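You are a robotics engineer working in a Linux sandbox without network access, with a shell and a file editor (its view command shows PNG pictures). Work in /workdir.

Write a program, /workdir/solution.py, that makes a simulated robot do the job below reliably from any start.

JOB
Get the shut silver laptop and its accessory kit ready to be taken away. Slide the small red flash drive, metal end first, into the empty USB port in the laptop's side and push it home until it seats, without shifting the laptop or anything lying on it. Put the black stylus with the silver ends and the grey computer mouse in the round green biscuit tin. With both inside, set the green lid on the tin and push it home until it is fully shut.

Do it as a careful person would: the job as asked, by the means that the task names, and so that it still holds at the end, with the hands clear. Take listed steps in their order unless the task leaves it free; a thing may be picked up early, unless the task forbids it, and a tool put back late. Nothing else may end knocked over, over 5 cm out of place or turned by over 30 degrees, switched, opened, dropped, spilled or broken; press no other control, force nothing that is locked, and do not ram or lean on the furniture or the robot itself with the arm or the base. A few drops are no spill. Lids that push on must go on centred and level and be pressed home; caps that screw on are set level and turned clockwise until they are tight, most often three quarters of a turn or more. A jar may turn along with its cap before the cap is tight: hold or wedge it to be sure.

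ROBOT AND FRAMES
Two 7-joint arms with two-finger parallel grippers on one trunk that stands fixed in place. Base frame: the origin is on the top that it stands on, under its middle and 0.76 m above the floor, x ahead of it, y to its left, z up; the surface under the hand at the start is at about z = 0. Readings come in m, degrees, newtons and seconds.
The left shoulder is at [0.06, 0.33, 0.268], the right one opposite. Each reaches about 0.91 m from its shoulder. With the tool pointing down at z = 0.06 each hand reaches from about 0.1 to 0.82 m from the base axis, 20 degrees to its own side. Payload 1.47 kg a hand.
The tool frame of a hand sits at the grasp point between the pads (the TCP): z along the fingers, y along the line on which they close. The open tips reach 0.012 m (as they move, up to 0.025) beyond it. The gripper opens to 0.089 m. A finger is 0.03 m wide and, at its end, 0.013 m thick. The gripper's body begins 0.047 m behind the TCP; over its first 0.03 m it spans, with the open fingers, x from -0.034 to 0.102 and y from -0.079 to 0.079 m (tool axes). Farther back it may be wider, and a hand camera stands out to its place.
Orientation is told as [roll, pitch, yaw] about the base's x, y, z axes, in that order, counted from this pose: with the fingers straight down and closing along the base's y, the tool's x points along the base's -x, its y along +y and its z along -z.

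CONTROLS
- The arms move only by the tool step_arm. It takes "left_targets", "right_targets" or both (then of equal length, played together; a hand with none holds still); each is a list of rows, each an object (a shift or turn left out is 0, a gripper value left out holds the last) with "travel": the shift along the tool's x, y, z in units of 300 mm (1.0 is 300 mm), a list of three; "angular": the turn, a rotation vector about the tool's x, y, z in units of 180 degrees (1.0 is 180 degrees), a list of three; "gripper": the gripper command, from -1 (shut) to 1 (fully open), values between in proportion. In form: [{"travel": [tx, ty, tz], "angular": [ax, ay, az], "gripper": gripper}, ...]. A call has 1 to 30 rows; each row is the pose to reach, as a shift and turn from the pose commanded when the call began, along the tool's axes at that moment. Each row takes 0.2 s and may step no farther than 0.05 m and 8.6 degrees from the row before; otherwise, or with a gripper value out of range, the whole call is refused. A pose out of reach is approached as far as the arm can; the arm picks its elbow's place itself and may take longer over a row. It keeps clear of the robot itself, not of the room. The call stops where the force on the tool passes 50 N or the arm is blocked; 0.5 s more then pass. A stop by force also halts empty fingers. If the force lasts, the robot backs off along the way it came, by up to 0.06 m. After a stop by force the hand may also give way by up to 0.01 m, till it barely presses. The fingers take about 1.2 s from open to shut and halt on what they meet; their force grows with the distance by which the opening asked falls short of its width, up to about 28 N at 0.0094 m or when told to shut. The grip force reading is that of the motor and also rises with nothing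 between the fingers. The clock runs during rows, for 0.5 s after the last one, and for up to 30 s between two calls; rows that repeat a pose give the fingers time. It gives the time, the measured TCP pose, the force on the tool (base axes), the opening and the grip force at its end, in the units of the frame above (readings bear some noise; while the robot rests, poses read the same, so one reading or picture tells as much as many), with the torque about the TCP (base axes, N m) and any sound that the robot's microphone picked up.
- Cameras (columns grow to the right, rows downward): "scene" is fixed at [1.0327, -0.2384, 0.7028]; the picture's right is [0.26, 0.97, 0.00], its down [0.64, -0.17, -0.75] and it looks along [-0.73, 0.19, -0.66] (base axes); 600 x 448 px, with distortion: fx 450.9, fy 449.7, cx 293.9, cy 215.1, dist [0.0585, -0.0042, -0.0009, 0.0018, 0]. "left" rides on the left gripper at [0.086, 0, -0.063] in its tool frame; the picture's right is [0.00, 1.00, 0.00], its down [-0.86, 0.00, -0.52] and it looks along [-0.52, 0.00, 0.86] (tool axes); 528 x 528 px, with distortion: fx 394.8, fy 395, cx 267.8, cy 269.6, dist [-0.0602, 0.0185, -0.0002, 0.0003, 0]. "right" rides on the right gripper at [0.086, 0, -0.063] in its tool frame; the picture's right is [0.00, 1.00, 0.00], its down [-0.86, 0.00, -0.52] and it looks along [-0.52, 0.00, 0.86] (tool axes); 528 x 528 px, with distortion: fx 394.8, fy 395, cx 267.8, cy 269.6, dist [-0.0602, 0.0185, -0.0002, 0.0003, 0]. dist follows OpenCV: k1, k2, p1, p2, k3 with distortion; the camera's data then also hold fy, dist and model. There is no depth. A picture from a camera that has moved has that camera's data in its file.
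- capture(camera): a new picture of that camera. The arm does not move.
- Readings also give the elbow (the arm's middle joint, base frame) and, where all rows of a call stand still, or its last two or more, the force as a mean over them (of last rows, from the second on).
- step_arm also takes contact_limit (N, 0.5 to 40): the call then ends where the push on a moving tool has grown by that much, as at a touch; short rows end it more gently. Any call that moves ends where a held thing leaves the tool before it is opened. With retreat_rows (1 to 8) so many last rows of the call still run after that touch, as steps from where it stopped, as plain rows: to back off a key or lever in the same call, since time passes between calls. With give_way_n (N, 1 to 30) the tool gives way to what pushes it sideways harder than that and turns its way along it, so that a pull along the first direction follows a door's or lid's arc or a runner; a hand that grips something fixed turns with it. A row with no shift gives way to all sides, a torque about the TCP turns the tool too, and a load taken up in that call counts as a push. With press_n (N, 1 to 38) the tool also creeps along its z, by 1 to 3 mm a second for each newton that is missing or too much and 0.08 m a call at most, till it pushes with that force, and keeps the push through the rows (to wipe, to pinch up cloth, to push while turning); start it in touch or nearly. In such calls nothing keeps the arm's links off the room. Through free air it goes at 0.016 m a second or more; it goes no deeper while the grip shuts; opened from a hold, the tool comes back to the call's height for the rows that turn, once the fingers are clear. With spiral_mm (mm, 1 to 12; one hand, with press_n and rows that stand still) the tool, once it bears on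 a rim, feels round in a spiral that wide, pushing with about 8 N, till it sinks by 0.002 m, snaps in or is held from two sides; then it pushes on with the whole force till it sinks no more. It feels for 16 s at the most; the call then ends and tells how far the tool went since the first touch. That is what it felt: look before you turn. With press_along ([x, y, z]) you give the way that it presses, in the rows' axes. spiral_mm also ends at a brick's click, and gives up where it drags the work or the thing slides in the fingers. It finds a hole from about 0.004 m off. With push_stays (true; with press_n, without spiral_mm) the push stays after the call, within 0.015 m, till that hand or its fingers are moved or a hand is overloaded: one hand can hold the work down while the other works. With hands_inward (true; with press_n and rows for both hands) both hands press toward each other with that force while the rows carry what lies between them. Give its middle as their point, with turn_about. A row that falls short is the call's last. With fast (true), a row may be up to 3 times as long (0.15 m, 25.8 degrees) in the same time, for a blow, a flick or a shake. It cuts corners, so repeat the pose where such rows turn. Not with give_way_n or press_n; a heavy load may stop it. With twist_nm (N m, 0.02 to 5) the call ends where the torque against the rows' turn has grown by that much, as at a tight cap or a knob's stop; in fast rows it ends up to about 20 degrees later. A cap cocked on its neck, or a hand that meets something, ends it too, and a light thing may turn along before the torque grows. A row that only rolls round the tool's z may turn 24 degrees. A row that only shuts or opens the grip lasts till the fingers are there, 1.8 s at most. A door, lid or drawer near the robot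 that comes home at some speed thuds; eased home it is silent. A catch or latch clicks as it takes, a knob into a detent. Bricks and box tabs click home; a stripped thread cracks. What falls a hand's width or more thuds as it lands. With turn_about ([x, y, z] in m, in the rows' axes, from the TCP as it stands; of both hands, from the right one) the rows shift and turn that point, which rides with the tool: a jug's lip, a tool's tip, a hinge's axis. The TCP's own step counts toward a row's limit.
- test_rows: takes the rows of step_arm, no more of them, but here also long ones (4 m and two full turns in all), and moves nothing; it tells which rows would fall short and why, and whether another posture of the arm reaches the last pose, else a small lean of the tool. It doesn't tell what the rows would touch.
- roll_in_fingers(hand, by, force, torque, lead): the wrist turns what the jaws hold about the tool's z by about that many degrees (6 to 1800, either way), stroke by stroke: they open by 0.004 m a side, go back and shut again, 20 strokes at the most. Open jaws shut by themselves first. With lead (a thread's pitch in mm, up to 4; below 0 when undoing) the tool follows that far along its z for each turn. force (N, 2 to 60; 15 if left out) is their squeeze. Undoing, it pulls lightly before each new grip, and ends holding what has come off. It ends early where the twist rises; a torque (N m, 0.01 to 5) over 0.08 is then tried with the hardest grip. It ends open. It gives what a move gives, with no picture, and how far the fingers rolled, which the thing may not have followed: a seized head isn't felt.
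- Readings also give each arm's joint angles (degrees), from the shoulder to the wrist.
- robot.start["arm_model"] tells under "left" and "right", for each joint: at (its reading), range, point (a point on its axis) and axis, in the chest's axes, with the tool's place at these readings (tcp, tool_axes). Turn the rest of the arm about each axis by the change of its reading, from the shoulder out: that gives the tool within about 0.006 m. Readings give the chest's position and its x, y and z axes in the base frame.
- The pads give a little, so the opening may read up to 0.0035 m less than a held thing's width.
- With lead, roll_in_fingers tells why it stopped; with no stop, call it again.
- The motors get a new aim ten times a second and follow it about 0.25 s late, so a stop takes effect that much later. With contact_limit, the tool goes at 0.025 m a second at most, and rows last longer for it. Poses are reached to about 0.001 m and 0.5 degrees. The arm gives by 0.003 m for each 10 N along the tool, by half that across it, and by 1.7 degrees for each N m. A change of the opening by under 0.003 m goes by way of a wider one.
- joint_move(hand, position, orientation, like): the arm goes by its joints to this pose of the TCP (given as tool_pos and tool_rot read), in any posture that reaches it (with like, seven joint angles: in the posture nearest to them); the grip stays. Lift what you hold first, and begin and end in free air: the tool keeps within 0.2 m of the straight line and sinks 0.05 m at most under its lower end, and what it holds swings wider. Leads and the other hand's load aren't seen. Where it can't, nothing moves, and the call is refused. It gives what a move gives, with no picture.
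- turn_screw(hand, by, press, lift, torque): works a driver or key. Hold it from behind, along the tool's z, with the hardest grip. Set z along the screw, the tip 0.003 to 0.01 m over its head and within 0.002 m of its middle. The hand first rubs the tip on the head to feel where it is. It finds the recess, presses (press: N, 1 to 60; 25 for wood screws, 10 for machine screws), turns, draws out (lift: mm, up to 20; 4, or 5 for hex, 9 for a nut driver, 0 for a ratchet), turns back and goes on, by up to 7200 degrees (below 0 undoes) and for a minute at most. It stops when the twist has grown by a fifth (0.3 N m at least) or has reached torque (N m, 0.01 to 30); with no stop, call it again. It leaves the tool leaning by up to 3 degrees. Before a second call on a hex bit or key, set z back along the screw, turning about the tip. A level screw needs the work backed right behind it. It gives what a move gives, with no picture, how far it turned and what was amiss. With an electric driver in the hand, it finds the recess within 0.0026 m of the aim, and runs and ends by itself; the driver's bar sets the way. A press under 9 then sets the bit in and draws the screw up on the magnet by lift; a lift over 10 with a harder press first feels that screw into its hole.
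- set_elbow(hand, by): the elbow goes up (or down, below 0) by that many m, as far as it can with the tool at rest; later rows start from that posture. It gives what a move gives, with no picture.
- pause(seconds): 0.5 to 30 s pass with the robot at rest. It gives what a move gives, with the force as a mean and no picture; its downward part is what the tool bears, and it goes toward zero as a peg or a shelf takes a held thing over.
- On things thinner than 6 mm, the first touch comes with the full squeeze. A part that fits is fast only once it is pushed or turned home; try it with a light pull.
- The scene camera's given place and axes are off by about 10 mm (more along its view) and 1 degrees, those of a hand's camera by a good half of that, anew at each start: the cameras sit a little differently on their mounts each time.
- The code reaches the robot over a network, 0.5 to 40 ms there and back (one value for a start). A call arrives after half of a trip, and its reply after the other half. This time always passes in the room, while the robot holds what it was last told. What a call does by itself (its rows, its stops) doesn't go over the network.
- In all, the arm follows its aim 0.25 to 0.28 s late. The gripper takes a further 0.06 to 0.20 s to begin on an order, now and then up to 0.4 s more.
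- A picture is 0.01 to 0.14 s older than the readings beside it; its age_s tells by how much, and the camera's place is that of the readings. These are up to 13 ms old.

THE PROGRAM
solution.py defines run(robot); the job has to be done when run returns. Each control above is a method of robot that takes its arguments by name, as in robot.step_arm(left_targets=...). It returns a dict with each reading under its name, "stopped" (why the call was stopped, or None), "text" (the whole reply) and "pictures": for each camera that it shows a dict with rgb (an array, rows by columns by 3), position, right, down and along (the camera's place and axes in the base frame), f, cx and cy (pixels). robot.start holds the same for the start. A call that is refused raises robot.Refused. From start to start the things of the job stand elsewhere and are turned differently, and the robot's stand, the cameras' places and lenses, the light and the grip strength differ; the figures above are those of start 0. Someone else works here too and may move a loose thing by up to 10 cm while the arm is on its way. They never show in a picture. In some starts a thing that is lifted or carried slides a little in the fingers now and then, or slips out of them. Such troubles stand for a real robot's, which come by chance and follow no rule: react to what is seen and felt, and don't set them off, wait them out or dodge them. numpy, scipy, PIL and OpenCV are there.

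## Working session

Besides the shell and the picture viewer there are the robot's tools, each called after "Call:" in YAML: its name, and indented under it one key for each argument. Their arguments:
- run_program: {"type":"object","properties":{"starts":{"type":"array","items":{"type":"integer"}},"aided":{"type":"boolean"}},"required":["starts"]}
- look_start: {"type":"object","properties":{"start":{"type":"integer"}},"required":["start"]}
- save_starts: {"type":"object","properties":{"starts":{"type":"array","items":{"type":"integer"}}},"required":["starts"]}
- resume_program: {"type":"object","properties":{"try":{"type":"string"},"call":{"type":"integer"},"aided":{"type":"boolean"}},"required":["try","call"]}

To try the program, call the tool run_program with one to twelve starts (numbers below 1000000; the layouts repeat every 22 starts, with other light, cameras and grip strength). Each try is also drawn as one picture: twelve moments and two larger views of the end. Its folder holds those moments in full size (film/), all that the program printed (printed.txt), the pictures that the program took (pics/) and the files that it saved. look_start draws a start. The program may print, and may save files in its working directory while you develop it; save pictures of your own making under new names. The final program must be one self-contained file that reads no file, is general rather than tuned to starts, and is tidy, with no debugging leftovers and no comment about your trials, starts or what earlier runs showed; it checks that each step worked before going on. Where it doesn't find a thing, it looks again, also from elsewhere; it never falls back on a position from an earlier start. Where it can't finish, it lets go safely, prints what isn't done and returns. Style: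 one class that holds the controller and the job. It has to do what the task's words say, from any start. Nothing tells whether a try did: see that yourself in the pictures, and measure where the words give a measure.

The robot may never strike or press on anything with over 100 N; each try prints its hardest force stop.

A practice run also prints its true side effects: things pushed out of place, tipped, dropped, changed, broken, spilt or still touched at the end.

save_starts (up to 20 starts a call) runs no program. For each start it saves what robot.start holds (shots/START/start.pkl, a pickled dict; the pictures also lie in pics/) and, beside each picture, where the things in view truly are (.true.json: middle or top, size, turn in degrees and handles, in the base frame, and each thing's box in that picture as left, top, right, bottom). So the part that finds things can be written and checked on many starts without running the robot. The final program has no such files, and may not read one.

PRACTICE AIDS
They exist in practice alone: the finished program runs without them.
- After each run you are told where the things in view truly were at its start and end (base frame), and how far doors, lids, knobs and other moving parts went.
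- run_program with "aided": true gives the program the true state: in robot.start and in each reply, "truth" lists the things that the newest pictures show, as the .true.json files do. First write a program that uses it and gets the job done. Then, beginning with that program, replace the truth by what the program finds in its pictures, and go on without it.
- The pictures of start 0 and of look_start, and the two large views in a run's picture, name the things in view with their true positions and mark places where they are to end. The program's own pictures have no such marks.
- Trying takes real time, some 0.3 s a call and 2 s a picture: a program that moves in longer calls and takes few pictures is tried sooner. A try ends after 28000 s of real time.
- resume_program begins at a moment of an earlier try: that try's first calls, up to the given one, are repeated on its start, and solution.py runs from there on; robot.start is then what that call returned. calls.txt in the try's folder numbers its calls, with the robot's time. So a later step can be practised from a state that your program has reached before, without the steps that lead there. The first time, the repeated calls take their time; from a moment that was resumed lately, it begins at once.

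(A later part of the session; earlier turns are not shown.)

```bash
cd /workdir; cat dev/d_job.py
```

```text
    # ---------------------------------------------------------------- taking things

    def crowding(self, name, poses, width):
        """For each pose, how much of the hand lies where no view has shown the bare desk behind it."""
        place, hull = self.places[name], self.hull(width, 0.003)
        points = np.array([pose[:3] + hull @ self.axes(pose).T for pose in poses])
        points[..., 2] = np.maximum(points[..., 2], 0.003)
        along, across, height = np.moveaxis((points - [*place[:2], 0]) @ self.flat(place[2]).T, -1, 0)
        free = (height > 0.18) | (self.outside(SHAPES[name], along, across) < 0.004 + 0.3 * height)
        for view in self.views:
            free |= self.tone(view, points, "wood") > 0.9
        return np.sum(~free * np.interp(height, (0.02, 0.06, 0.12), (3.0, 1.0, 0.1)), axis=1)

    def grasp(self, name, style):
        """The pose that takes a thing, at its present place, in a style of (shift, turn, pitch, roll)."""
        hold, place = HOLDS[name], self.places[name]
        shift, turn, pitch, roll = style
        pose = np.array([0, 0, 0, (0 if name == "lid" else place[2]) + turn, pitch, roll], float)
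        sines = np.abs(np.sin(np.radians([pitch, roll])))
        height = hold.height + sines @ [0.015, hold.width / 2 + 0.013]
        inset = 0.01 if name in ("mouse", "lid") else 0.0
        axis = self.axes(pose)[:, 2]
        pose[:3] = self.spot(place, [shift, 0, height]) - axis * self.tip(hold.width) + axis * [1, 1, 0] * inset
        return pose

    def grasps(self, name, bound, failed):
        """Hands and styles for taking a thing to where it is bound, the best first and unlike those that failed."""
        hold = HOLDS[name]
        styles = list(product(hold.shifts, hold.turns, hold.pitches, hold.rolls))
        poses = [self.grasp(name, style) for style in styles]
        hull, options = self.hull(hold.opening), []
        for style, pose, crowding in zip(styles, poses, self.crowding(name, poses, hold.opening)):
            points = pose[:3] + hull @ self.axes(pose).T
            room = np.maximum(*self.tin_gap(points - [*self.places["tin"][:2], 0])).min()
            shift, turn, pitch, roll = style
            cost = (crowding / 12 + 500 * max(0.006 - room, 0) + 40 * self.intrusion(points)
                    + 15 * abs(shift) + abs(self.wrap(turn, 30 if name == "lid" else 180)) / 15
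                    + abs(pitch - hold.pitches[0]) / 40 + abs(roll) / 12
                    + sum(0.3 * (turn == other[1]) * (1 + (style == other)) for other in failed))
            options += [(cost + self.strain(hand, pose) + self.stretch(hand, bound), hand, style) for hand in HANDS]
            self.why = {**getattr(self, 'why', {}), style: (round(cost, 2), round(crowding, 1), round(room, 3), round(self.intrusion(points), 3))}  # DEV
        return [option[1:] for option in sorted(options)]

    def approach(self, name, grasps):
        """Hovers over the first grasp that its hand can go down to, and returns that hand and the grasp's style."""
        for hand, style in grasps[:150]:
            pose = self.grasp(name, style)
            self.park(OTHER[hand])
            self.rise(hand)
            self.grip(hand, HOLDS[name].opening)
            if (self.reaches(hand, [pose], any_posture=True) and self.hover(hand, self.raised(pose, CRUISE))
                    and self.reaches(hand, [self.nearest(hand, pose)])):
                self.log('approach', name, hand, style, self.why[style], np.round(self.state[hand + "_joint angles"]))
                return hand, style
        raise RuntimeError(f"the {name} is out of reach")

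    def stays(self, hand, name, style, slack, strictness):
        """Looks at a thing again; True if its grasp is still within some slack of where it was thought to be."""
        before = self.grasp(name, style)
        if not self.locate(name, [self.look(hand)], self.places[name], strictness):
            return False
        shift = self.grasp(name, style) - before
        self.log(' descend', name, 'shift', shift * [1000, 1000, 1000, 1, 1, 1])
        along, across, _ = self.flat(before[3]) @ shift[:3]
        return np.hypot(along * (0.5 if name == "stylus" else 1), across) < slack and abs(self.wrap(shift[3])) < 12

    def descend(self, hand, name, style, leeway):
        """Goes down to a grasp in two stages, with a look to aim by after the first and a check after the second.

        The lid by then fills the view and is left to be checked by the grip.
        """
        if not (self.move(hand, self.raised(self.grasp(name, style), LOW)) and self.stays(hand, name, style, 0.015, 1.0)
                and self.lower(hand, self.grasp(name, style)) < leeway):
            return False
        place = self.places[name]
        if name != "lid" and not self.stays(hand, name, style, 0.2 * HOLDS[name].opening, 0.7):
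            return False
        self.places[name] = place
        return True

    def holds(self, hand, name):
        return abs(self.width(hand) - HOLDS[name].width) < 0.001 + 0.12 * HOLDS[name].width

    def take_up(self, hand, name):
        """Takes a gripped thing as the load, and draws it clear of the arms' columns, which widen above the desk."""
        taken = self.pose(hand)
        for column in self.shoulder.values():
            place = self.places[name]
            rim = self.spot(place, self.outline(SHAPES[name])[0])[:, :2]
            lack = COLUMN_RADIUS - np.linalg.norm(rim - column, axis=1).min()
            if lack > 0:
                shift = (place[:2] - column) * lack / np.linalg.norm(place[:2] - column)
                self.log('draw clear', shift)
                self.move(hand, self.raised(taken, taken[2] + 0.008))
                self.move(hand, taken + [*shift, 0.014, 0, 0, 0], contact_limit=5.0)
                self.places[name] = place + [*(self.pose(hand) - taken)[:2], 0]
                taken = self.raised(self.pose(hand), taken[2])
        self.load = Load(hand, name, taken)

    def pick(self, name, bound):
        """Finds a thing and grips it where it lies. Later tries allow for its lying on top of something flat."""
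        failed = []
        for _ in range(7):
            self.find(name)
            hand, style = self.approach(name, self.grasps(name, bound, failed))
            if self.descend(hand, name, style, 0.003 + 0.004 * len(failed)):
                self.grip(hand, 0.0)
                self.log(' closed', name, self.width(hand), self.pose(hand))
                if self.holds(hand, name):
                    return self.take_up(hand, name)
                self.grip(hand, HOLDS[name].opening)
            failed.append(style)
            self.rise(hand)
        raise RuntimeError(f"the {name} could not be picked up")

    def let_go(self):
        """Opens the fingers a little, notes where the load is left and lifts the hand clear."""
        (hand, name, taken), self.load = self.load, None
        pose = self.pose(hand)
        self.places[name] = np.r_[pose[:2], self.places[name][2] + pose[3] - taken[3]]
        self.grip(hand, self.width(hand) + 0.012)
        self.rise(hand)

    def set_down(self, here=False):
        """Sets the load down if it is still held, on the bare desk here or else where it was taken, and lets go."""
        hand, name, taken = self.load
        self.log('set down', name, self.holds(hand, name), self.width(hand))

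        def landed():
            desk = self.raised(self.pose(hand), taken[2] - 0.001)
            return not self.holds(hand, name) or self.lower(hand, desk, 2.0) < 0.006

        if not (here and landed()) and self.holds(hand, name):
            self.carry(hand, [taken])
            landed()
        self.let_go()

    # ---------------------------------------------------------------- the flash drive

    def find_port(self):
        """Looks along the laptop's sides, the one nearer the drive first; a port's yaw points into the laptop."""
        laptop = self.places["laptop"]
        sides = [np.r_[self.spot(laptop, [sign * SHAPES["laptop"].length, 0, 0])[:2], laptop[2] + 90 * (1 + sign)]
                 for sign in (1, -1)]
        sides.sort(key=lambda side: np.linalg.norm(side[:2] - self.places["drive"][:2]))
        for side, shift in product(sides, (0.0, -0.06, 0.06)):
            pose = np.r_[self.spot(side, [-0.05, shift, 0.115]), side[2], -20.0, 0]
            for hand in sorted(HANDS, key=lambda h: self.strain(h, pose)):
                if self.hover(hand, self.raised(pose, CRUISE)) and self.reaches(hand, [self.nearest(hand, pose)]):
                    self.grip(hand, OPEN)
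                    self.move(hand, self.raised(pose, CARRY))
                    self.move(hand, pose, contact_limit=3.0)
                    port = self.port_in(self.look(hand), side, SHAPES["laptop"].width - 0.01)
                    self.log('port', port)
                    if port is not None:
                        return port
                    break
        raise RuntimeError("no empty port was found")

    def insert(self, port, slack):
        """Takes the drive to the port and pushes it home, unless it has slid by more than some slack on the way."""
        hand, name, taken = self.load
        shape = SHAPES[name]
        front = (self.spot(self.places[name], [shape.length, 0, shape.high]) - taken[:3]) @ self.axes(taken) * [1, 0, 1]
        first = self.drive_in_hand(self.look(hand), front)[0]

        def before(gap, aside=0.0):
            tcp = self.spot(port, [front[0] - PLUG_LENGTH - gap, -aside, taken[2] + PORT_HEIGHT - shape.high / 2])
            return np.r_[tcp, port[2], taken[4], 0]

        def depth():
            return (self.pose(hand) - before(0.0))[:3] @ inward

        wait, inward = before(0.016), self.flat(port[2])[0]
        near = np.linalg.norm(taken[:2] - wait[:2]) < 0.04 and abs(self.wrap(taken[3] - port[2])) < 20
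        if not (self.carry(hand, [wait], wait[2] + 0.005 if near else CARRY) is not None
                and self.holds(hand, name) and self.lower(hand, wait) < 0.0025):
            return False
        view = self.look(hand)
        ahead, aside = self.drive_in_hand(view, front)
        self.log('at port: slide', first * 1000, (ahead - first) * 1000, 'aside', aside * 1000, self.pose(hand) - self.nearest(hand, wait))
        if np.nan_to_num(abs(ahead - first), nan=0.0025) > slack:
            return False
        mouth = self.port_in(view, port, 0.005)
        port = port if mouth is None else mouth
        self.move(hand, before(0.0025, np.nan_to_num(aside)), 0.003, contact_limit=3.0)
        self.snapped = False
        self.press(hand, inward, 7.0, spiral_mm=4.0 if mouth is None else 3.0)
        self.log('depth', depth(), mouth)
        if not self.snapped and depth() > PLUG_LENGTH / 2:
            self.press(hand, inward, 10.0)
        if self.snapped and abs(depth() - PLUG_LENGTH) < 0.005:
            self.places["plugged drive"] = np.r_[self.spot(port, [-shape.length, 0, 0])[:2], port[2]]
            return True
        self.move(hand, np.r_[self.pose(hand)[:3] - inward * max(depth() + 0.016, 0), self.pose(hand)[3:]], 0.004)
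        return False

    def plug_in(self):
        for _ in range(2):
            port = self.find_port()
            for slack in (0.001, 0.0015, 0.002, 0.003):
                self.pick("drive", self.spot(port, [-0.033, 0, 0]))
                if self.insert(port, slack):
                    return self.let_go()
                self.set_down(here=True)
            self.find("laptop")
        raise RuntimeError("the drive would not seat in the port")

    # ---------------------------------------------------------------- the tin

    def clash(self, pose, body):
        """The cost of a pose over the tin's foot in room for the other thing: the stylus belongs at the wall."""
        points = (pose[:3] + body @ self.axes(pose).T) * [1, 1, 0]
        if self.load.name == "stylus":
            return -25 * np.linalg.norm(points, axis=1).min()
        along, across, _ = ((self.packed - points.mean(axis=0)) @ self.flat(pose[3]).T).T
        return 80 * (0.02 - self.outside(SHAPES["mouse"], along, across).min(initial=0.02))

    def berths(self, body, caution):
        """Poses that lay the load on the tin's floor, the best first; caution weighs the room left at the wall."""
        hand, name, taken = self.load
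        hull = np.r_[body, self.hull(self.width(hand) + 0.012)]
        margins = np.where(np.arange(len(hull)) < len(body), 0.016, 0.012)
        rolls = (0, 12, -12) if name == "stylus" else {taken[5], 0}
        fits = []
        for pitch, roll in product({taken[4], np.clip(taken[4], 0, 13)}, rolls):
            points = hull @ self.axes([0, 0, 0, 0, pitch, roll]).T
            for along, across in product(np.arange(-0.05, 0.051, 0.005), repeat=2):
                tcp = np.array([along, across, TIN_FLOOR - points[:, 2].min()])
                radial, above = self.tin_gap(tcp + points)
                cramp = caution * (margins - np.maximum(-radial, above)).max(initial=0)
                fits.append((cramp + abs(pitch - taken[4]) / 25 + abs(roll - taken[5]) / 100, tcp, pitch, roll))
        least = min(fit[0] for fit in fits)
        fits = [fit for fit in fits if fit[0] < least + 0.6]
        options = []
        for yaw in taken[3] + np.arange(0.0, 360.0, 15.0):
            poses = [(cost, np.r_[tcp @ self.flat(yaw), yaw, pitch, roll]) for cost, tcp, pitch, roll in fits]
            cost, goal = min(((cost + self.clash(pose, body), pose) for cost, pose in poses), key=lambda pair: pair[0])
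            goal[:2] += self.places["tin"][:2]
            turn = abs(self.twist(hand, goal) - self.twist(hand, taken))
            options.append((cost + self.strain(hand, goal) + turn / 500, goal))
        self.log('berth', name, round(least, 2), min(options, key=lambda option: option[0]))
        return [option[1] for option in sorted(options, key=lambda option: option[0])]

    def lay_in(self):
        """Carries the load to the tin, makes sure where the tin is, and lowers it; True once it is on the floor."""
        hand, name, taken = self.load
        body = (self.spot(self.places[name], self.outline(SHAPES[name], 24)[0]) - taken[:3]) @ self.axes(taken)
        for caution in (130, 400, 1200):
            tin = self.places["tin"]
            goal = self.carry(hand, self.berths(body, caution))
            if goal is None or not self.holds(hand, name):
                return False
            lookouts = (self.raised(goal, CARRY), np.r_[goal[:2], CRUISE, goal[3], min(goal[4], 0), goal[5]])
            if not any(self.move(hand, pose) and self.locate("tin", [self.look(hand)], tin) for pose in lookouts):
                return False
            if np.linalg.norm(self.places["tin"][:2] - tin[:2]) < 0.004:
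                self.move(hand, self.raised(goal, LOW))
                if self.lower(hand, self.raised(goal, goal[2] - 0.001), 2.0) < 0.025:
                    self.log(' lowered', self.pose(hand)[2] - goal[2], self.width(hand))
                    return True
        return False

    def stow(self, name):
        for _ in range(5):
            self.pick(name, self.places["tin"])
            if self.lay_in():
                self.let_go()
            else:
                self.set_down()
            count = len(self.views)
            self.find("tin")
            if any(self.in_tin(name, view) for view in self.views[count:]):
                return
            over_tin = np.linalg.norm(self.places[name][:2] - self.places["tin"][:2]) < 0.08
            if over_tin and not self.locate(name, self.survey()):
                return
        raise RuntimeError(f"the {name} could not be put in the tin")

    def seat_lid(self):
        """Carries the lid to the tin, feels it over the rim and pushes it down by its knob; True once it is down."""
        hand, name, taken = self.load
        middle = ([*self.places[name][:2], 0] - taken[:3]) @ self.axes(taken) * [1, 0, 1]
        goals = [taken + [0, 0, 0, turn, 0, 0] for turn in range(-180, 180, 15)]
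        for goal in goals:
            goal[:3] = [*self.places["tin"][:2], LID_RISE] - self.axes(goal) @ middle
        goals.sort(key=lambda goal: self.strain(hand, goal) + abs(goal[3] - taken[3]) / 300)
        goal = self.carry(hand, goals, CARRY + 0.01)
        self.snapped = False
        for spiral in (4.0, 6.0, 8.0, 10.0):
            if goal is None or not self.holds(hand, name):
                return False
            self.move(hand, self.raised(goal, self.pose(hand)[2] + 0.008))
            on_rim = self.lower(hand, self.raised(goal, goal[2] + 0.006)) > 0.003
            self.log('lid lowered', self.pose(hand) - self.nearest(hand, goal), self.snapped)
            self.press(hand, -UP, 14.0, **({"spiral_mm": spiral} if on_rim else {}))
            self.log('lid pushed', self.pose(hand) - self.nearest(hand, goal), self.snapped)
            if self.snapped:
                return True
            if self.pose(hand)[2] < goal[2] + 0.005:
                goal[:2] = self.pose(hand)[:2]
        return self.pose(hand)[2] < goal[2] + 0.005

    def press_home(self, hand):
        """Presses the lid with the tips of the open fingers, whose height then tells whether it is fully shut."""
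        self.grip(hand, HOLDS["lid"].opening)
        pose = self.pose(hand)
        home = self.raised(pose, LID_RISE + LID_TOP - (self.hull(self.width(hand)) @ self.axes(pose)[2]).min())
        if self.lower(hand, home) < 0.005:
            self.log('lid felt', self.pose(hand)[2] - home[2])
            self.press(hand, -UP, 16.0)
        self.log('lid pressed', self.pose(hand)[2] - home[2])
        if self.pose(hand)[2] - home[2] < (0.003 if self.snapped else 0.001):
            return True
        self.move(hand, self.raised(self.pose(hand), self.pose(hand)[2] + 0.003))
        self.grip(hand, 0.0)
        return False

    def shut_tin(self):
        for _ in range(4):
            self.pick("lid", self.places["tin"])
            if self.seat_lid() and self.press_home(self.load.hand):
                self.places["shut lid"] = self.places["tin"]
                return self.let_go()
            self.set_down()
            self.find("tin")
        raise RuntimeError("the lid would not shut")

    # ---------------------------------------------------------------- the job

    def prepare(self):
        views = self.survey()
        self.calibrate()
        for name in THINGS:
            if not self.locate(name, views):
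                self.find(name)

    def review(self):
        """Looks from above at the lid and the drive, which must have stayed where they were put."""
        for name in ("shut lid", "plugged drive"):
            place = self.places[name]
            if not self.inspect(name) or np.linalg.norm(self.places[name][:2] - place[:2]) > 0.01:
                raise RuntimeError(f"the {name} is not seen in its place")
            self.log('review', name, (self.places[name] - place) * [1000, 1000, 1])

    def run(self):
        steps = [("find the things", self.prepare),
                 ("plug in the flash drive", self.plug_in),
                 ("put the stylus in the tin", lambda: self.stow("stylus")),
                 ("put the mouse in the tin", lambda: self.stow("mouse")),
                 ("shut the tin", self.shut_tin),
                 ("confirm the result", self.review)]
        for number, (_, step) in enumerate(steps):
            try:
                step()
            except (RuntimeError, ValueError, self.robot.Refused) as trouble:
                self.log('TROUBLE', trouble)
                print(f"Stopped because {trouble}. Not done: {', '.join(what for what, _ in steps[number:])}.")
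                with suppress(self.robot.Refused):
                    if self.load:
                        self.set_down()
                    for hand in HANDS:
                        self.rise(hand)
                return
        print("The drive is plugged in, and the tin is shut with the stylus and the mouse inside.")
```

```bash
cd /workdir; cat dev/a_head.py dev/b_see.py
```

```text
"""Plugs the flash drive into the laptop, packs stylus and mouse into the tin and shuts the tin.

A pose of a hand is [x, y, z, yaw, pitch, roll] in m and degrees; at yaw 0 the fingers point down with the
camera behind them on the robot's side, and a positive pitch raises the camera. The place of a thing on the
desk is [x, y, yaw of its long axis].
"""
from collections import namedtuple
from contextlib import suppress
from itertools import combinations, product

import cv2
import numpy as np
from scipy import ndimage
from scipy.optimize import least_squares
from scipy.spatial.transform import Rotation

HANDS = ("left", "right")
OTHER = {"left": "right", "right": "left"}
SIDE = {"left": 1, "right": -1}
DOWN = np.diag([-1.0, 1.0, -1.0])
UP = np.array([0.0, 0.0, 1.0])
OPEN = 0.0888

# Heights of the TCP for moves by the joints, for carrying, and for the look before going down.
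CRUISE, CARRY, LOW = 0.27, 0.165, 0.145

PORT_HEIGHT = 0.0093
PLUG_LENGTH = 0.012
TIN_FLOOR = 0.004
LID_TOP = 0.017
LID_RISE = 0.071
COLUMN_RADIUS = 0.095
POST_RADIUS = 0.075

# A thing's outline (half length, half width, corner radius, heights of its lower and upper edge), the tones that
# fill it, that must not surround it and that end at its edge, the cell size of the search and the score it needs.
Shape = namedtuple("Shape", "length width corner low high fill surround edge cell sure")
SHAPES = {
    "tin": Shape(0.0978, 0.0978, 0.0978, 0.0845, 0.0845, "grey", "grey", "grey", 0.004, 0.15),
    "lid": Shape(0.0995, 0.0995, 0.0995, 0.0055, 0.0155, "green", "green", "green", 0.004, 0.2),
    "laptop": Shape(0.1625, 0.1135, 0.01, 0.007, 0.014, "neutral", "any", "neutral", 0.005, 0.2),
    "mouse": Shape(0.056, 0.0315, 0.03, 0.01, 0.02, "grey", "any", "grey", 0.005, 0.4),
    "stylus": Shape(0.061, 0.0047, 0.002, 0.0045, 0.0045, "black", "any", "neutral", 0.002, 0.36),
    "drive": Shape(0.020, 0.0075, 0.001, 0.001, 0.007, "red", "any", "red", 0.002, 0.36),
}
THINGS = tuple(SHAPES)
SHAPES["plugged drive"] = SHAPES["drive"]._replace(low=0.0068, high=0.0128)
SHAPES["shut lid"] = SHAPES["lid"]._replace(low=0.0055 + LID_RISE, high=0.0155 + LID_RISE)

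# How a thing is taken: opening on the way down, opening when held, height of the lowest fingertip corner, and
# the shifts along it, turns from its axis, pitches and rolls of the hand that will do, the preferred one first.
Hold = namedtuple("Hold", "opening width height shifts turns pitches rolls")
HOLDS = {
    "drive": Hold(0.032, 0.015, -0.001, [-0.013], [0], [0], [0]),
    "stylus": Hold(0.026, 0.0095, 0.0, [0, 0.018, -0.018, 0.034, -0.034], [0, 180], [12, 0, 25, -15, 38], [0, 7, -7]),
    "mouse": Hold(0.084, 0.062, 0.0025, [0, 0.012, -0.012], [0, 180, 15, -15, 165, 195], [12, 0, 25, -12, 35],
                  [0, 10, -10]),
    "lid": Hold(0.046, 0.021, 0.019, [0], range(0, 360, 30), [0, -12, 12, -24], [0]),
}

# What is being carried: by which hand, its name, and the pose at which it was taken.
Load = namedtuple("Load", "hand name taken")


class Job:
    def __init__(self, robot):
        self.robot = robot
        self.state = robot.start
        self.shoulder = {h: np.array(robot.start["arm_model"][h]["point"][0][:2]) for h in HANDS}
        self.mount = {h: np.zeros(6) for h in HANDS}
        self.wood = {}
        self.views = []
        self.places = {}
        self.load = None
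        self.snapped = False
        self.packed = np.zeros((0, 3))

    # ---------------------------------------------------------------- geometry

    @staticmethod
    def wrap(angle, period=360.0):
        return (angle + period / 2) % period - period / 2

    @staticmethod
    def axes(pose):
        """The tool's axes in the base frame, as columns."""
        return DOWN @ Rotation.from_euler("ZYX", np.asarray(pose[3:]) * [-1, 1, 1], degrees=True).as_matrix()

    @staticmethod
    def flat(yaw):
        """Level axes that are turned by yaw, as rows."""
        return Rotation.from_euler("z", -yaw, degrees=True).as_matrix()

    def spot(self, place, local):
        """Base coordinates of points that are given along, across and above a place."""
        return np.asarray(local) @ self.flat(place[2]) + [place[0], place[1], 0.0]

    @staticmethod
    def outside(shape, along, across):
        """Signed distance from a shape's outline."""
        a = np.abs(along) - shape.length + shape.corner
        b = np.abs(across) - shape.width + shape.corner
        return np.hypot(np.maximum(a, 0), np.maximum(b, 0)) + np.minimum(np.maximum(a, b), 0) - shape.corner

    @staticmethod
    def outline(shape, count=160):
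        """Evenly spaced points on a shape's outline, and their outward normals."""
        angle = np.radians(np.arange(361.0) + 0.01)
        normal = np.column_stack([np.cos(angle), np.sin(angle)])
        ring = np.sign(normal) * [shape.length - shape.corner, shape.width - shape.corner] + shape.corner * normal
        run = np.r_[0, np.cumsum(np.linalg.norm(np.diff(ring, axis=0), axis=1))]
        at = np.linspace(0, run[-1], count, endpoint=False)
        angle = np.interp(at, run, angle)
        return (np.column_stack([np.interp(at, run, ring[:, 0]), np.interp(at, run, ring[:, 1]), 0 * at]),
                np.column_stack([np.cos(angle), np.sin(angle), 0 * at]))

    @staticmethod
    def tip(width):
        """How far the fingertips reach beyond the TCP at an opening."""
        return np.sqrt(0.055 ** 2 - (width / 2 - 0.009) ** 2) - 0.0296

    def gripper(self, width):
        """The hand at an opening as boxes in the tool frame, the four of the fingers first."""
        pad, tip = width / 2, self.tip(width)
        boxes = []
        for side in (1, -1):
            boxes.append([(-0.015, 0.015), (side * pad, side * (pad + 0.013)), (tip - 0.035, tip)])
            boxes.append([(-0.017, 0.017), (side * pad, side * (pad + 0.032)), (-0.047, tip - 0.035)])
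        span = max(0.055, pad + 0.0345)
        return boxes + [[(-0.034, 0.034), (-span, span), (-0.077, -0.047)],
                        [(0.034, 0.102), (-0.023, 0.023), (-0.095, -0.047)],
                        [(-0.06, 0.04), (-0.06, 0.06), (-0.15, -0.077)]]

    def hull(self, width, margin=0.0):
        """Points through the hand at an opening, in the tool frame."""
        spans = ([np.linspace(min(s) - margin, max(s) + margin, int(np.ptp(s) / 0.02) + 2) for s in box]
                 for box in self.gripper(width))
        return np.concatenate([list(product(*span)) for span in spans])

    @staticmethod
    def tin_gap(points):
        """How far points that are counted from the tin's foot lie outside its wall and above its rim."""
        return np.linalg.norm(points[..., :2], axis=-1) - SHAPES["tin"].length, points[..., 2] - SHAPES["tin"].high

    # ---------------------------------------------------------------- pictures

    def camera(self, view, mount=None):
        """Place and axes of the camera that took a view, corrected for how it sits on its mount."""
        mount = self.mount[view["hand"]] if mount is None else mount
        lens = np.column_stack([view[key] for key in ("right", "down", "along")])
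        return view["position"] + lens @ mount[3:], lens @ Rotation.from_rotvec(mount[:3]).as_matrix()

    def project(self, view, points):
        origin, lens = self.camera(view)
        local = (points - origin) @ lens
        x, y = (local[..., k] / np.maximum(local[..., 2], 1e-3) for k in (0, 1))
        k1, k2, p1, p2, k3 = view["dist"]
        r = np.minimum(x * x + y * y, 1.5)
        gain = 1 + r * (k1 + r * (k2 + r * k3))
        return (view["cx"] + view["f"] * (x * gain + 2 * p1 * x * y + p2 * (r + 2 * x * x)),
                view["cy"] + view["fy"] * (y * gain + 2 * p2 * x * y + p1 * (r + 2 * y * y)))

    def unhidden(self, view):
        """Mask of the pixels that the hand's own fingers leave free."""
        if "mask" not in view:
            mask = np.ones(view["rgb"].shape[:2], np.uint8)
            for box in self.gripper(view["width"])[:4]:
                corners = view["pose"][:3] + np.array(list(product(*box))) @ self.axes(view["pose"]).T
                pixels = np.column_stack(self.project(view, corners)).astype(np.int32)
                cv2.fillConvexPoly(mask, cv2.convexHull(pixels), 0)
            view["mask"] = cv2.erode(mask, np.ones((9, 9), np.uint8)) > 0
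        return view["mask"]

    def colours(self, view, points):
        """Red, green and blue at a two-dimensional array of points; NaN where they are not in view."""
        u, v = (np.clip(c, -9, 9999).astype(np.float32) for c in self.project(view, points))
        image = np.where(self.unhidden(view)[..., None], view["rgb"] + np.float32(3), np.float32("nan"))
        return np.moveaxis(cv2.remap(image, u, v, cv2.INTER_LINEAR, borderValue=(np.nan,) * 3), -1, 0)

    def tone(self, view, points, name):
        """How well the colour at each point suits a tone, 0 to 1. Colours are judged against the desk's wood."""
        def over(value, limit, soft):
            return np.clip((value - limit) / soft + 0.5, 0, 1)

        red, green, blue = self.colours(view, points)
        wood = self.wood[view["hand"]]
        tint, cool, light = np.log(green / red * wood[0] / wood[1]), blue / green, green / wood[1]
        if name == "wood":
            return over(-tint, -0.22, 0.05) * over(-cool, -0.48, 0.05)
        if name == "green":
            return over(tint, 0.55, 0.3) * over(-cool, -0.74, 0.1)
        if name == "grey":
            return over(tint, 0.29, 0.2) * over(cool, 0.55, 0.25) * over(-tint, -0.72, 0.1) * over(light, 0.4, 0.2)
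        shades = {
            "red": over(cool - tint, 0.82, 0.2) * over(-tint, -0.12, 0.1),
            "black": over(tint, 0.1, 0.1) * over(cool, 0.5, 0.1) * over(-cool, -1.05, 0.1) * over(-light, -0.75, 0.2),
        }
        shades["neutral"] = np.maximum(shades["black"], over(tint, 0.27, 0.12))
        shades["any"] = np.maximum(shades["neutral"], shades["red"])
        return shades[name]

    def calibrate(self):
        """Learns the wood's colour and the cameras' mounts from the grain that several views share."""
        sift = cv2.SIFT_create(1500, contrastThreshold=0.008, edgeThreshold=15)
        marks, samples = [], {hand: [] for hand in HANDS}
        for number, view in enumerate(self.views):
            hue, saturation, value = cv2.split(cv2.cvtColor(view["rgb"], cv2.COLOR_RGB2HSV))
            wood = cv2.medianBlur(((hue < 25) & (saturation > 130) & (value > 40)).astype(np.uint8), 5)
            wood = cv2.erode(wood, np.ones((9, 9), np.uint8))
            samples[view["hand"]].append(view["rgb"][wood > 0][::16])
            keys, codes = sift.detectAndCompute(cv2.cvtColor(view["rgb"], cv2.COLOR_RGB2GRAY), wood)
            if keys:
                matrix = np.array([[view["f"], 0, view["cx"]], [0, view["fy"], view["cy"]], [0, 0, 1]])
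                pixels = np.array([[key.pt] for key in keys]) - 0.25
                rays = np.insert(cv2.undistortPoints(pixels, matrix, np.array(view["dist"]))[:, 0], 2, 1, axis=1)
                origin, lens = self.camera(view)
                ways = rays @ lens.T
                marks.append((number, rays, codes / 512, origin - ways * origin[2] / ways[:, 2:]))
        self.wood = {hand: np.median(np.concatenate(samples[hand]), axis=0) + 3 for hand in HANDS}
        pairs = []
        for (i, rays_i, codes_i, desk_i), (j, rays_j, codes_j, desk_j) in combinations(marks, 2):
            likeness = codes_i @ codes_j.T
            best = likeness.argmax(axis=1)
            good = (likeness.max(axis=1) > 0.9) & (np.linalg.norm(desk_i - desk_j[best], axis=1) < 0.035)
            pairs.append((np.full(good.sum(), i), np.full(good.sum(), j), rays_i[good], rays_j[best[good]]))
        i, j, rays_i, rays_j = (np.concatenate(part) for part in zip(*pairs))

        def misfit(mounts):
            cameras = [self.camera(view, mounts.reshape(2, 6)[HANDS.index(view["hand"])]) for view in self.views]
            origins, lenses = (np.array(part) for part in zip(*cameras))
            ways = np.einsum("nij,nj->ni", lenses[i], rays_i)
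            seen = np.einsum("nji,nj->ni", lenses[j], origins[i] - ways * origins[i, 2:] / ways[:, 2:] - origins[j])
            return np.r_[400 * (seen[:, :2] / seen[:, 2:] - rays_j[:, :2]).ravel(), 30 * mounts]

        mounts = np.zeros(12)
        for scale in (5.0, 2.0, 0.8):
            mounts = least_squares(misfit, mounts, loss="cauchy", f_scale=scale, x_scale=0.01).x
        self.mount = dict(zip(HANDS, mounts.reshape(2, 6)))

    # ---------------------------------------------------------------- finding things

    def chart(self, views, points, tone):
        """A tone at the points, averaged over views with the steepest and nearest counting most."""
        total = weight = 1e-12
        for view in views:
            value = self.tone(view, points, tone)
            ray = points - self.camera(view)[0]
            share = np.isfinite(value) * ray[..., 2] ** 4 / np.einsum("...i,...i", ray, ray) ** 3
            total, weight = total + share * np.nan_to_num(value), weight + share
        return np.where(weight > 1e-9, total / weight, np.nan)

    def search(self, name, views, near=None):
        """The likeliest places of a thing, best first: it fills its shape and stands out from what is round it."""
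        shape = SHAPES[name]
        cell, border = shape.cell, 0.012
        if near is None:
            xs, ys = np.arange(-0.1, 0.85, cell), np.arange(-0.8, 0.8, cell)
        else:
            xs, ys = (np.arange(c - 0.14 - shape.length, c + 0.14 + shape.length, cell) for c in near[:2])
        grid = np.stack(np.meshgrid(xs, ys, [shape.high], indexing="ij"), axis=-1)[:, :, 0]
        fill, surround = (np.nan_to_num(self.chart(views, grid, tone), nan=0.3).astype(np.float32)
                          for tone in (shape.fill, shape.surround))
        reach = int((np.hypot(shape.length, shape.width) + border) / cell) + 2
        offsets = np.moveaxis(np.mgrid[-reach:reach + 1, -reach:reach + 1], 0, -1) * cell
        yaws = [0.0] if shape.length == shape.width else np.arange(0.0, 180.0, 5.0)
        best, best_yaw = np.full(fill.shape, -1.0), np.zeros(fill.shape)
        for yaw in yaws:
            along, across = np.moveaxis(offsets @ self.flat(yaw)[:2, :2].T, -1, 0)
            distance = self.outside(shape, along, across)
            inner = (distance < -0.0015) & (np.abs(along) < (0.036 if name == "stylus" else 1))
            outer = (distance > 0.003) & (distance < border)
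            apart = 1 - cv2.filter2D(surround, -1, outer / outer.sum())
            score = cv2.filter2D(fill, -1, inner / inner.sum()) * apart ** 2
            best, best_yaw = np.maximum(best, score), np.where(score > best, yaw, best_yaw)
        peaks = np.argwhere((best == ndimage.maximum_filter(best, int(0.08 / cell))) & (best > 0.2))
        found = [(best[a, b], np.array([xs[a], ys[b], best_yaw[a, b]])) for a, b in peaks]
        return sorted(found, key=lambda item: -item[0])[:3]

    def edges(self, view, points, normals, span, tone):
        """Where a tone ends along each normal (NaN if it does not), and which of the points are in view."""
        steps = np.linspace(-span, span, 41)
        profile = self.tone(view, points[:, None] + normals[:, None] * steps[:, None], tone)
        seen = np.isfinite(profile).all(axis=1)
        fall = np.nan_to_num(-np.diff(profile, axis=1))
        strength = ndimage.convolve1d(fall, np.ones(19), axis=1, mode="constant")
        window = np.abs(np.arange(40) - strength.argmax(axis=1)[:, None]) <= 9
        drop = np.maximum(fall, 0) * window + 1e-9
        shift = drop @ (steps[1:] + steps[:-1]) / 2 / drop.sum(axis=1)
        return np.where(strength.max(axis=1) > 0.5, shift, np.nan), seen

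    def trace(self, shape, view, place):
        """Fits a shape's outline to the edges in a view: its place, and how much of the outline agrees."""
        points, normals = self.outline(shape)
        place = np.array(place, float)
        for span in shape.cell * np.array([4.0, 2.0, 1.0]):
            facing = normals @ self.flat(place[2])
            rim = self.spot(place, points)
            rim[:, 2] = np.where(np.einsum("ni,ni->n", facing, self.camera(view)[0] - rim) > 0, shape.low, shape.high)
            shift, seen = self.edges(view, rim, facing, span, shape.edge)
            found = seen & np.isfinite(shift)
            if found.mean() < 0.15:
                return place, 0.0
            design = np.column_stack([facing[:, :2], np.cross(points, normals)[:, 2], np.ones(len(points))])[found]
            fit = least_squares(lambda x: np.r_[design @ x - shift[found], x * [0.1, 0.1, 0.003, 2]], np.zeros(4),
                                loss="cauchy", f_scale=span / 5, x_scale=[1e-3, 1e-3, 1e-2, 1e-3]).x
            place += [fit[0], fit[1], np.degrees(fit[2])]
        agree = np.sum(np.abs(design @ fit - shift[found]) < 0.6 * span)
        return place, agree / max(seen.sum(), 0.55 * len(points))

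    def locate(self, name, views, near=None, strictness=1.0):
        """Notes where the views show a thing, if they do."""
        shape = SHAPES[name]
        guesses = self.search(name, views, near)
        if near is not None:
            scores = [score for score, at in guesses if np.linalg.norm(at[:2] - near[:2]) < 0.02]
            guesses.append((max([0.62] + scores), near))
        best = needed = strictness * shape.sure
        self.notes = []  # DEV
        for score, guess in guesses:
            traces = [self.trace(shape, view, guess) for view in views]
            traces = sorted((t for t in traces if t[1] > 0.45), key=lambda t: -t[1])[:3]
            if not traces:
                continue
            place = np.median([t[0] for t in traces], axis=0)
            if name == "drive":
                ends = self.spot(place, list(product((0.026, -0.026), (-0.003, 0, 0.003), [0.005]))).reshape(2, 3, 3)
                metal = np.nan_to_num(self.chart(views, ends, "grey")).mean(axis=1)
                place[2] += 180.0 * metal.argmax()
                score *= metal.max() > 0.3
            if score * traces[0][1] > best:
                best, self.places[name] = score * traces[0][1], place
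            self.notes.append(f'{score:.2f}/{traces[0][1]:.2f}')  # DEV
        self.log('  locate', name, best > needed, self.places.get(name), *self.notes)
        return best > needed

    def port_in(self, view, side, reach):
        """The middle of a port's dark mouth within reach of a place on the laptop's side, or None."""
        cell = 0.0002
        along, up = np.arange(-reach - 0.008, reach + 0.008, cell), np.arange(-0.003, 0.021, cell)
        grid = self.spot(side, np.stack(np.meshgrid([0.0], along, up, indexing="ij"), axis=-1)[0])
        shade = np.log(self.colours(view, grid).sum(axis=0))

        def patch(wide, high, sideways, upward):
            size = (round(wide / cell), round(high / cell))
            mean = ndimage.uniform_filter(np.nan_to_num(shade), size) / np.maximum(
                ndimage.uniform_filter(np.isfinite(shade) * 1.0, size), 1e-6)
            return ndimage.shift(mean, (-sideways / cell, -upward / cell), order=1)

        mouth = np.maximum.reduce([patch(0.004, 0.003, k, 0) for k in (-0.0036, 0, 0.0036)])
        frame = np.minimum.reduce([patch(0.001, 0.003, k, 0) for k in (-0.007, 0.007)]
                                  + [patch(0.010, 0.001, 0, k) for k in (-0.0034, 0.0034)])
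        score = np.where(np.isfinite(shade) & (np.abs(up - PORT_HEIGHT) < 0.004), frame - mouth, 0)
        a, b = np.unravel_index(score.argmax(), score.shape)
        self.log('  port score', score[a, b], along[a], up[b])
        if score[a, b] < 0.5:
            return None
        labels = ndimage.label(score > 0.7 * score[a, b])[0]
        origin = self.camera(view)[0]
        ray = grid[labels == labels[a, b]].mean(axis=0) - origin
        return np.r_[(origin + ray * (PORT_HEIGHT - origin[2]) / ray[2])[:2], side[2]]

    def drive_in_hand(self, view, front):
        """How far ahead and aside of a point in the tool frame the held drive's red body ends; NaN if not seen."""
        axes, half = self.axes(view["pose"]), SHAPES["drive"].width
        unmasked = dict(view, mask=np.True_)

        def edge(offset, normal, span):
            line = front + offset + np.linspace(-0.003, 0.003, 9)[:, None] * np.cross(normal, UP)
            shifts = self.edges(unmasked, view["pose"][:3] + line @ axes.T, np.tile(axes @ normal, (9, 1)), span, "red")
            return np.nanmedian(shifts[0]) if np.isfinite(shifts[0]).any() else np.nan

        sides = [edge([0.005, sign * half, 0], [0, sign, 0], 0.0025) for sign in (1, -1)]
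        return edge([0, 0, 0], [-1, 0, 0], 0.007), (sides[0] - sides[1]) / 2

    def in_tin(self, name, view):
        """Whether a thing's outline shows on the smooth floor of the tin; if so, the room it takes is noted."""
        shape, cell = SHAPES[name], 0.001
        offsets = np.moveaxis(np.mgrid[-100:101, -100:101], 0, -1) * cell
        floor = np.insert(offsets + self.places["tin"][:2], 2, TIN_FLOOR + shape.low, axis=2)
        slope = ndimage.gaussian_gradient_magnitude(np.log(self.colours(view, floor).sum(axis=0)), 1.0)
        marks = (slope > (0.07 if name == "stylus" else 0.045)) & (np.linalg.norm(offsets, axis=2) < 0.088)
        marks = ndimage.binary_dilation(marks, iterations=2) * 1.0
        found = []
        for yaw in np.arange(0.0, 180.0, 4.0):
            ring = np.abs(self.outside(shape, *np.moveaxis(offsets @ self.flat(yaw)[:2, :2].T, -1, 0))) < cell
            share = cv2.filter2D(marks, -1, ring / ring.sum(), borderType=cv2.BORDER_CONSTANT)
            found.append((share.max(), [*offsets.reshape(-1, 2)[share.argmax()], yaw]))
        share, place = max(found)
        self.log('in tin', name, round(share, 2), np.array(place))
        if share > 0.8:
            self.packed = self.spot(place, self.outline(shape, 24)[0])
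        return share > 0.8
```

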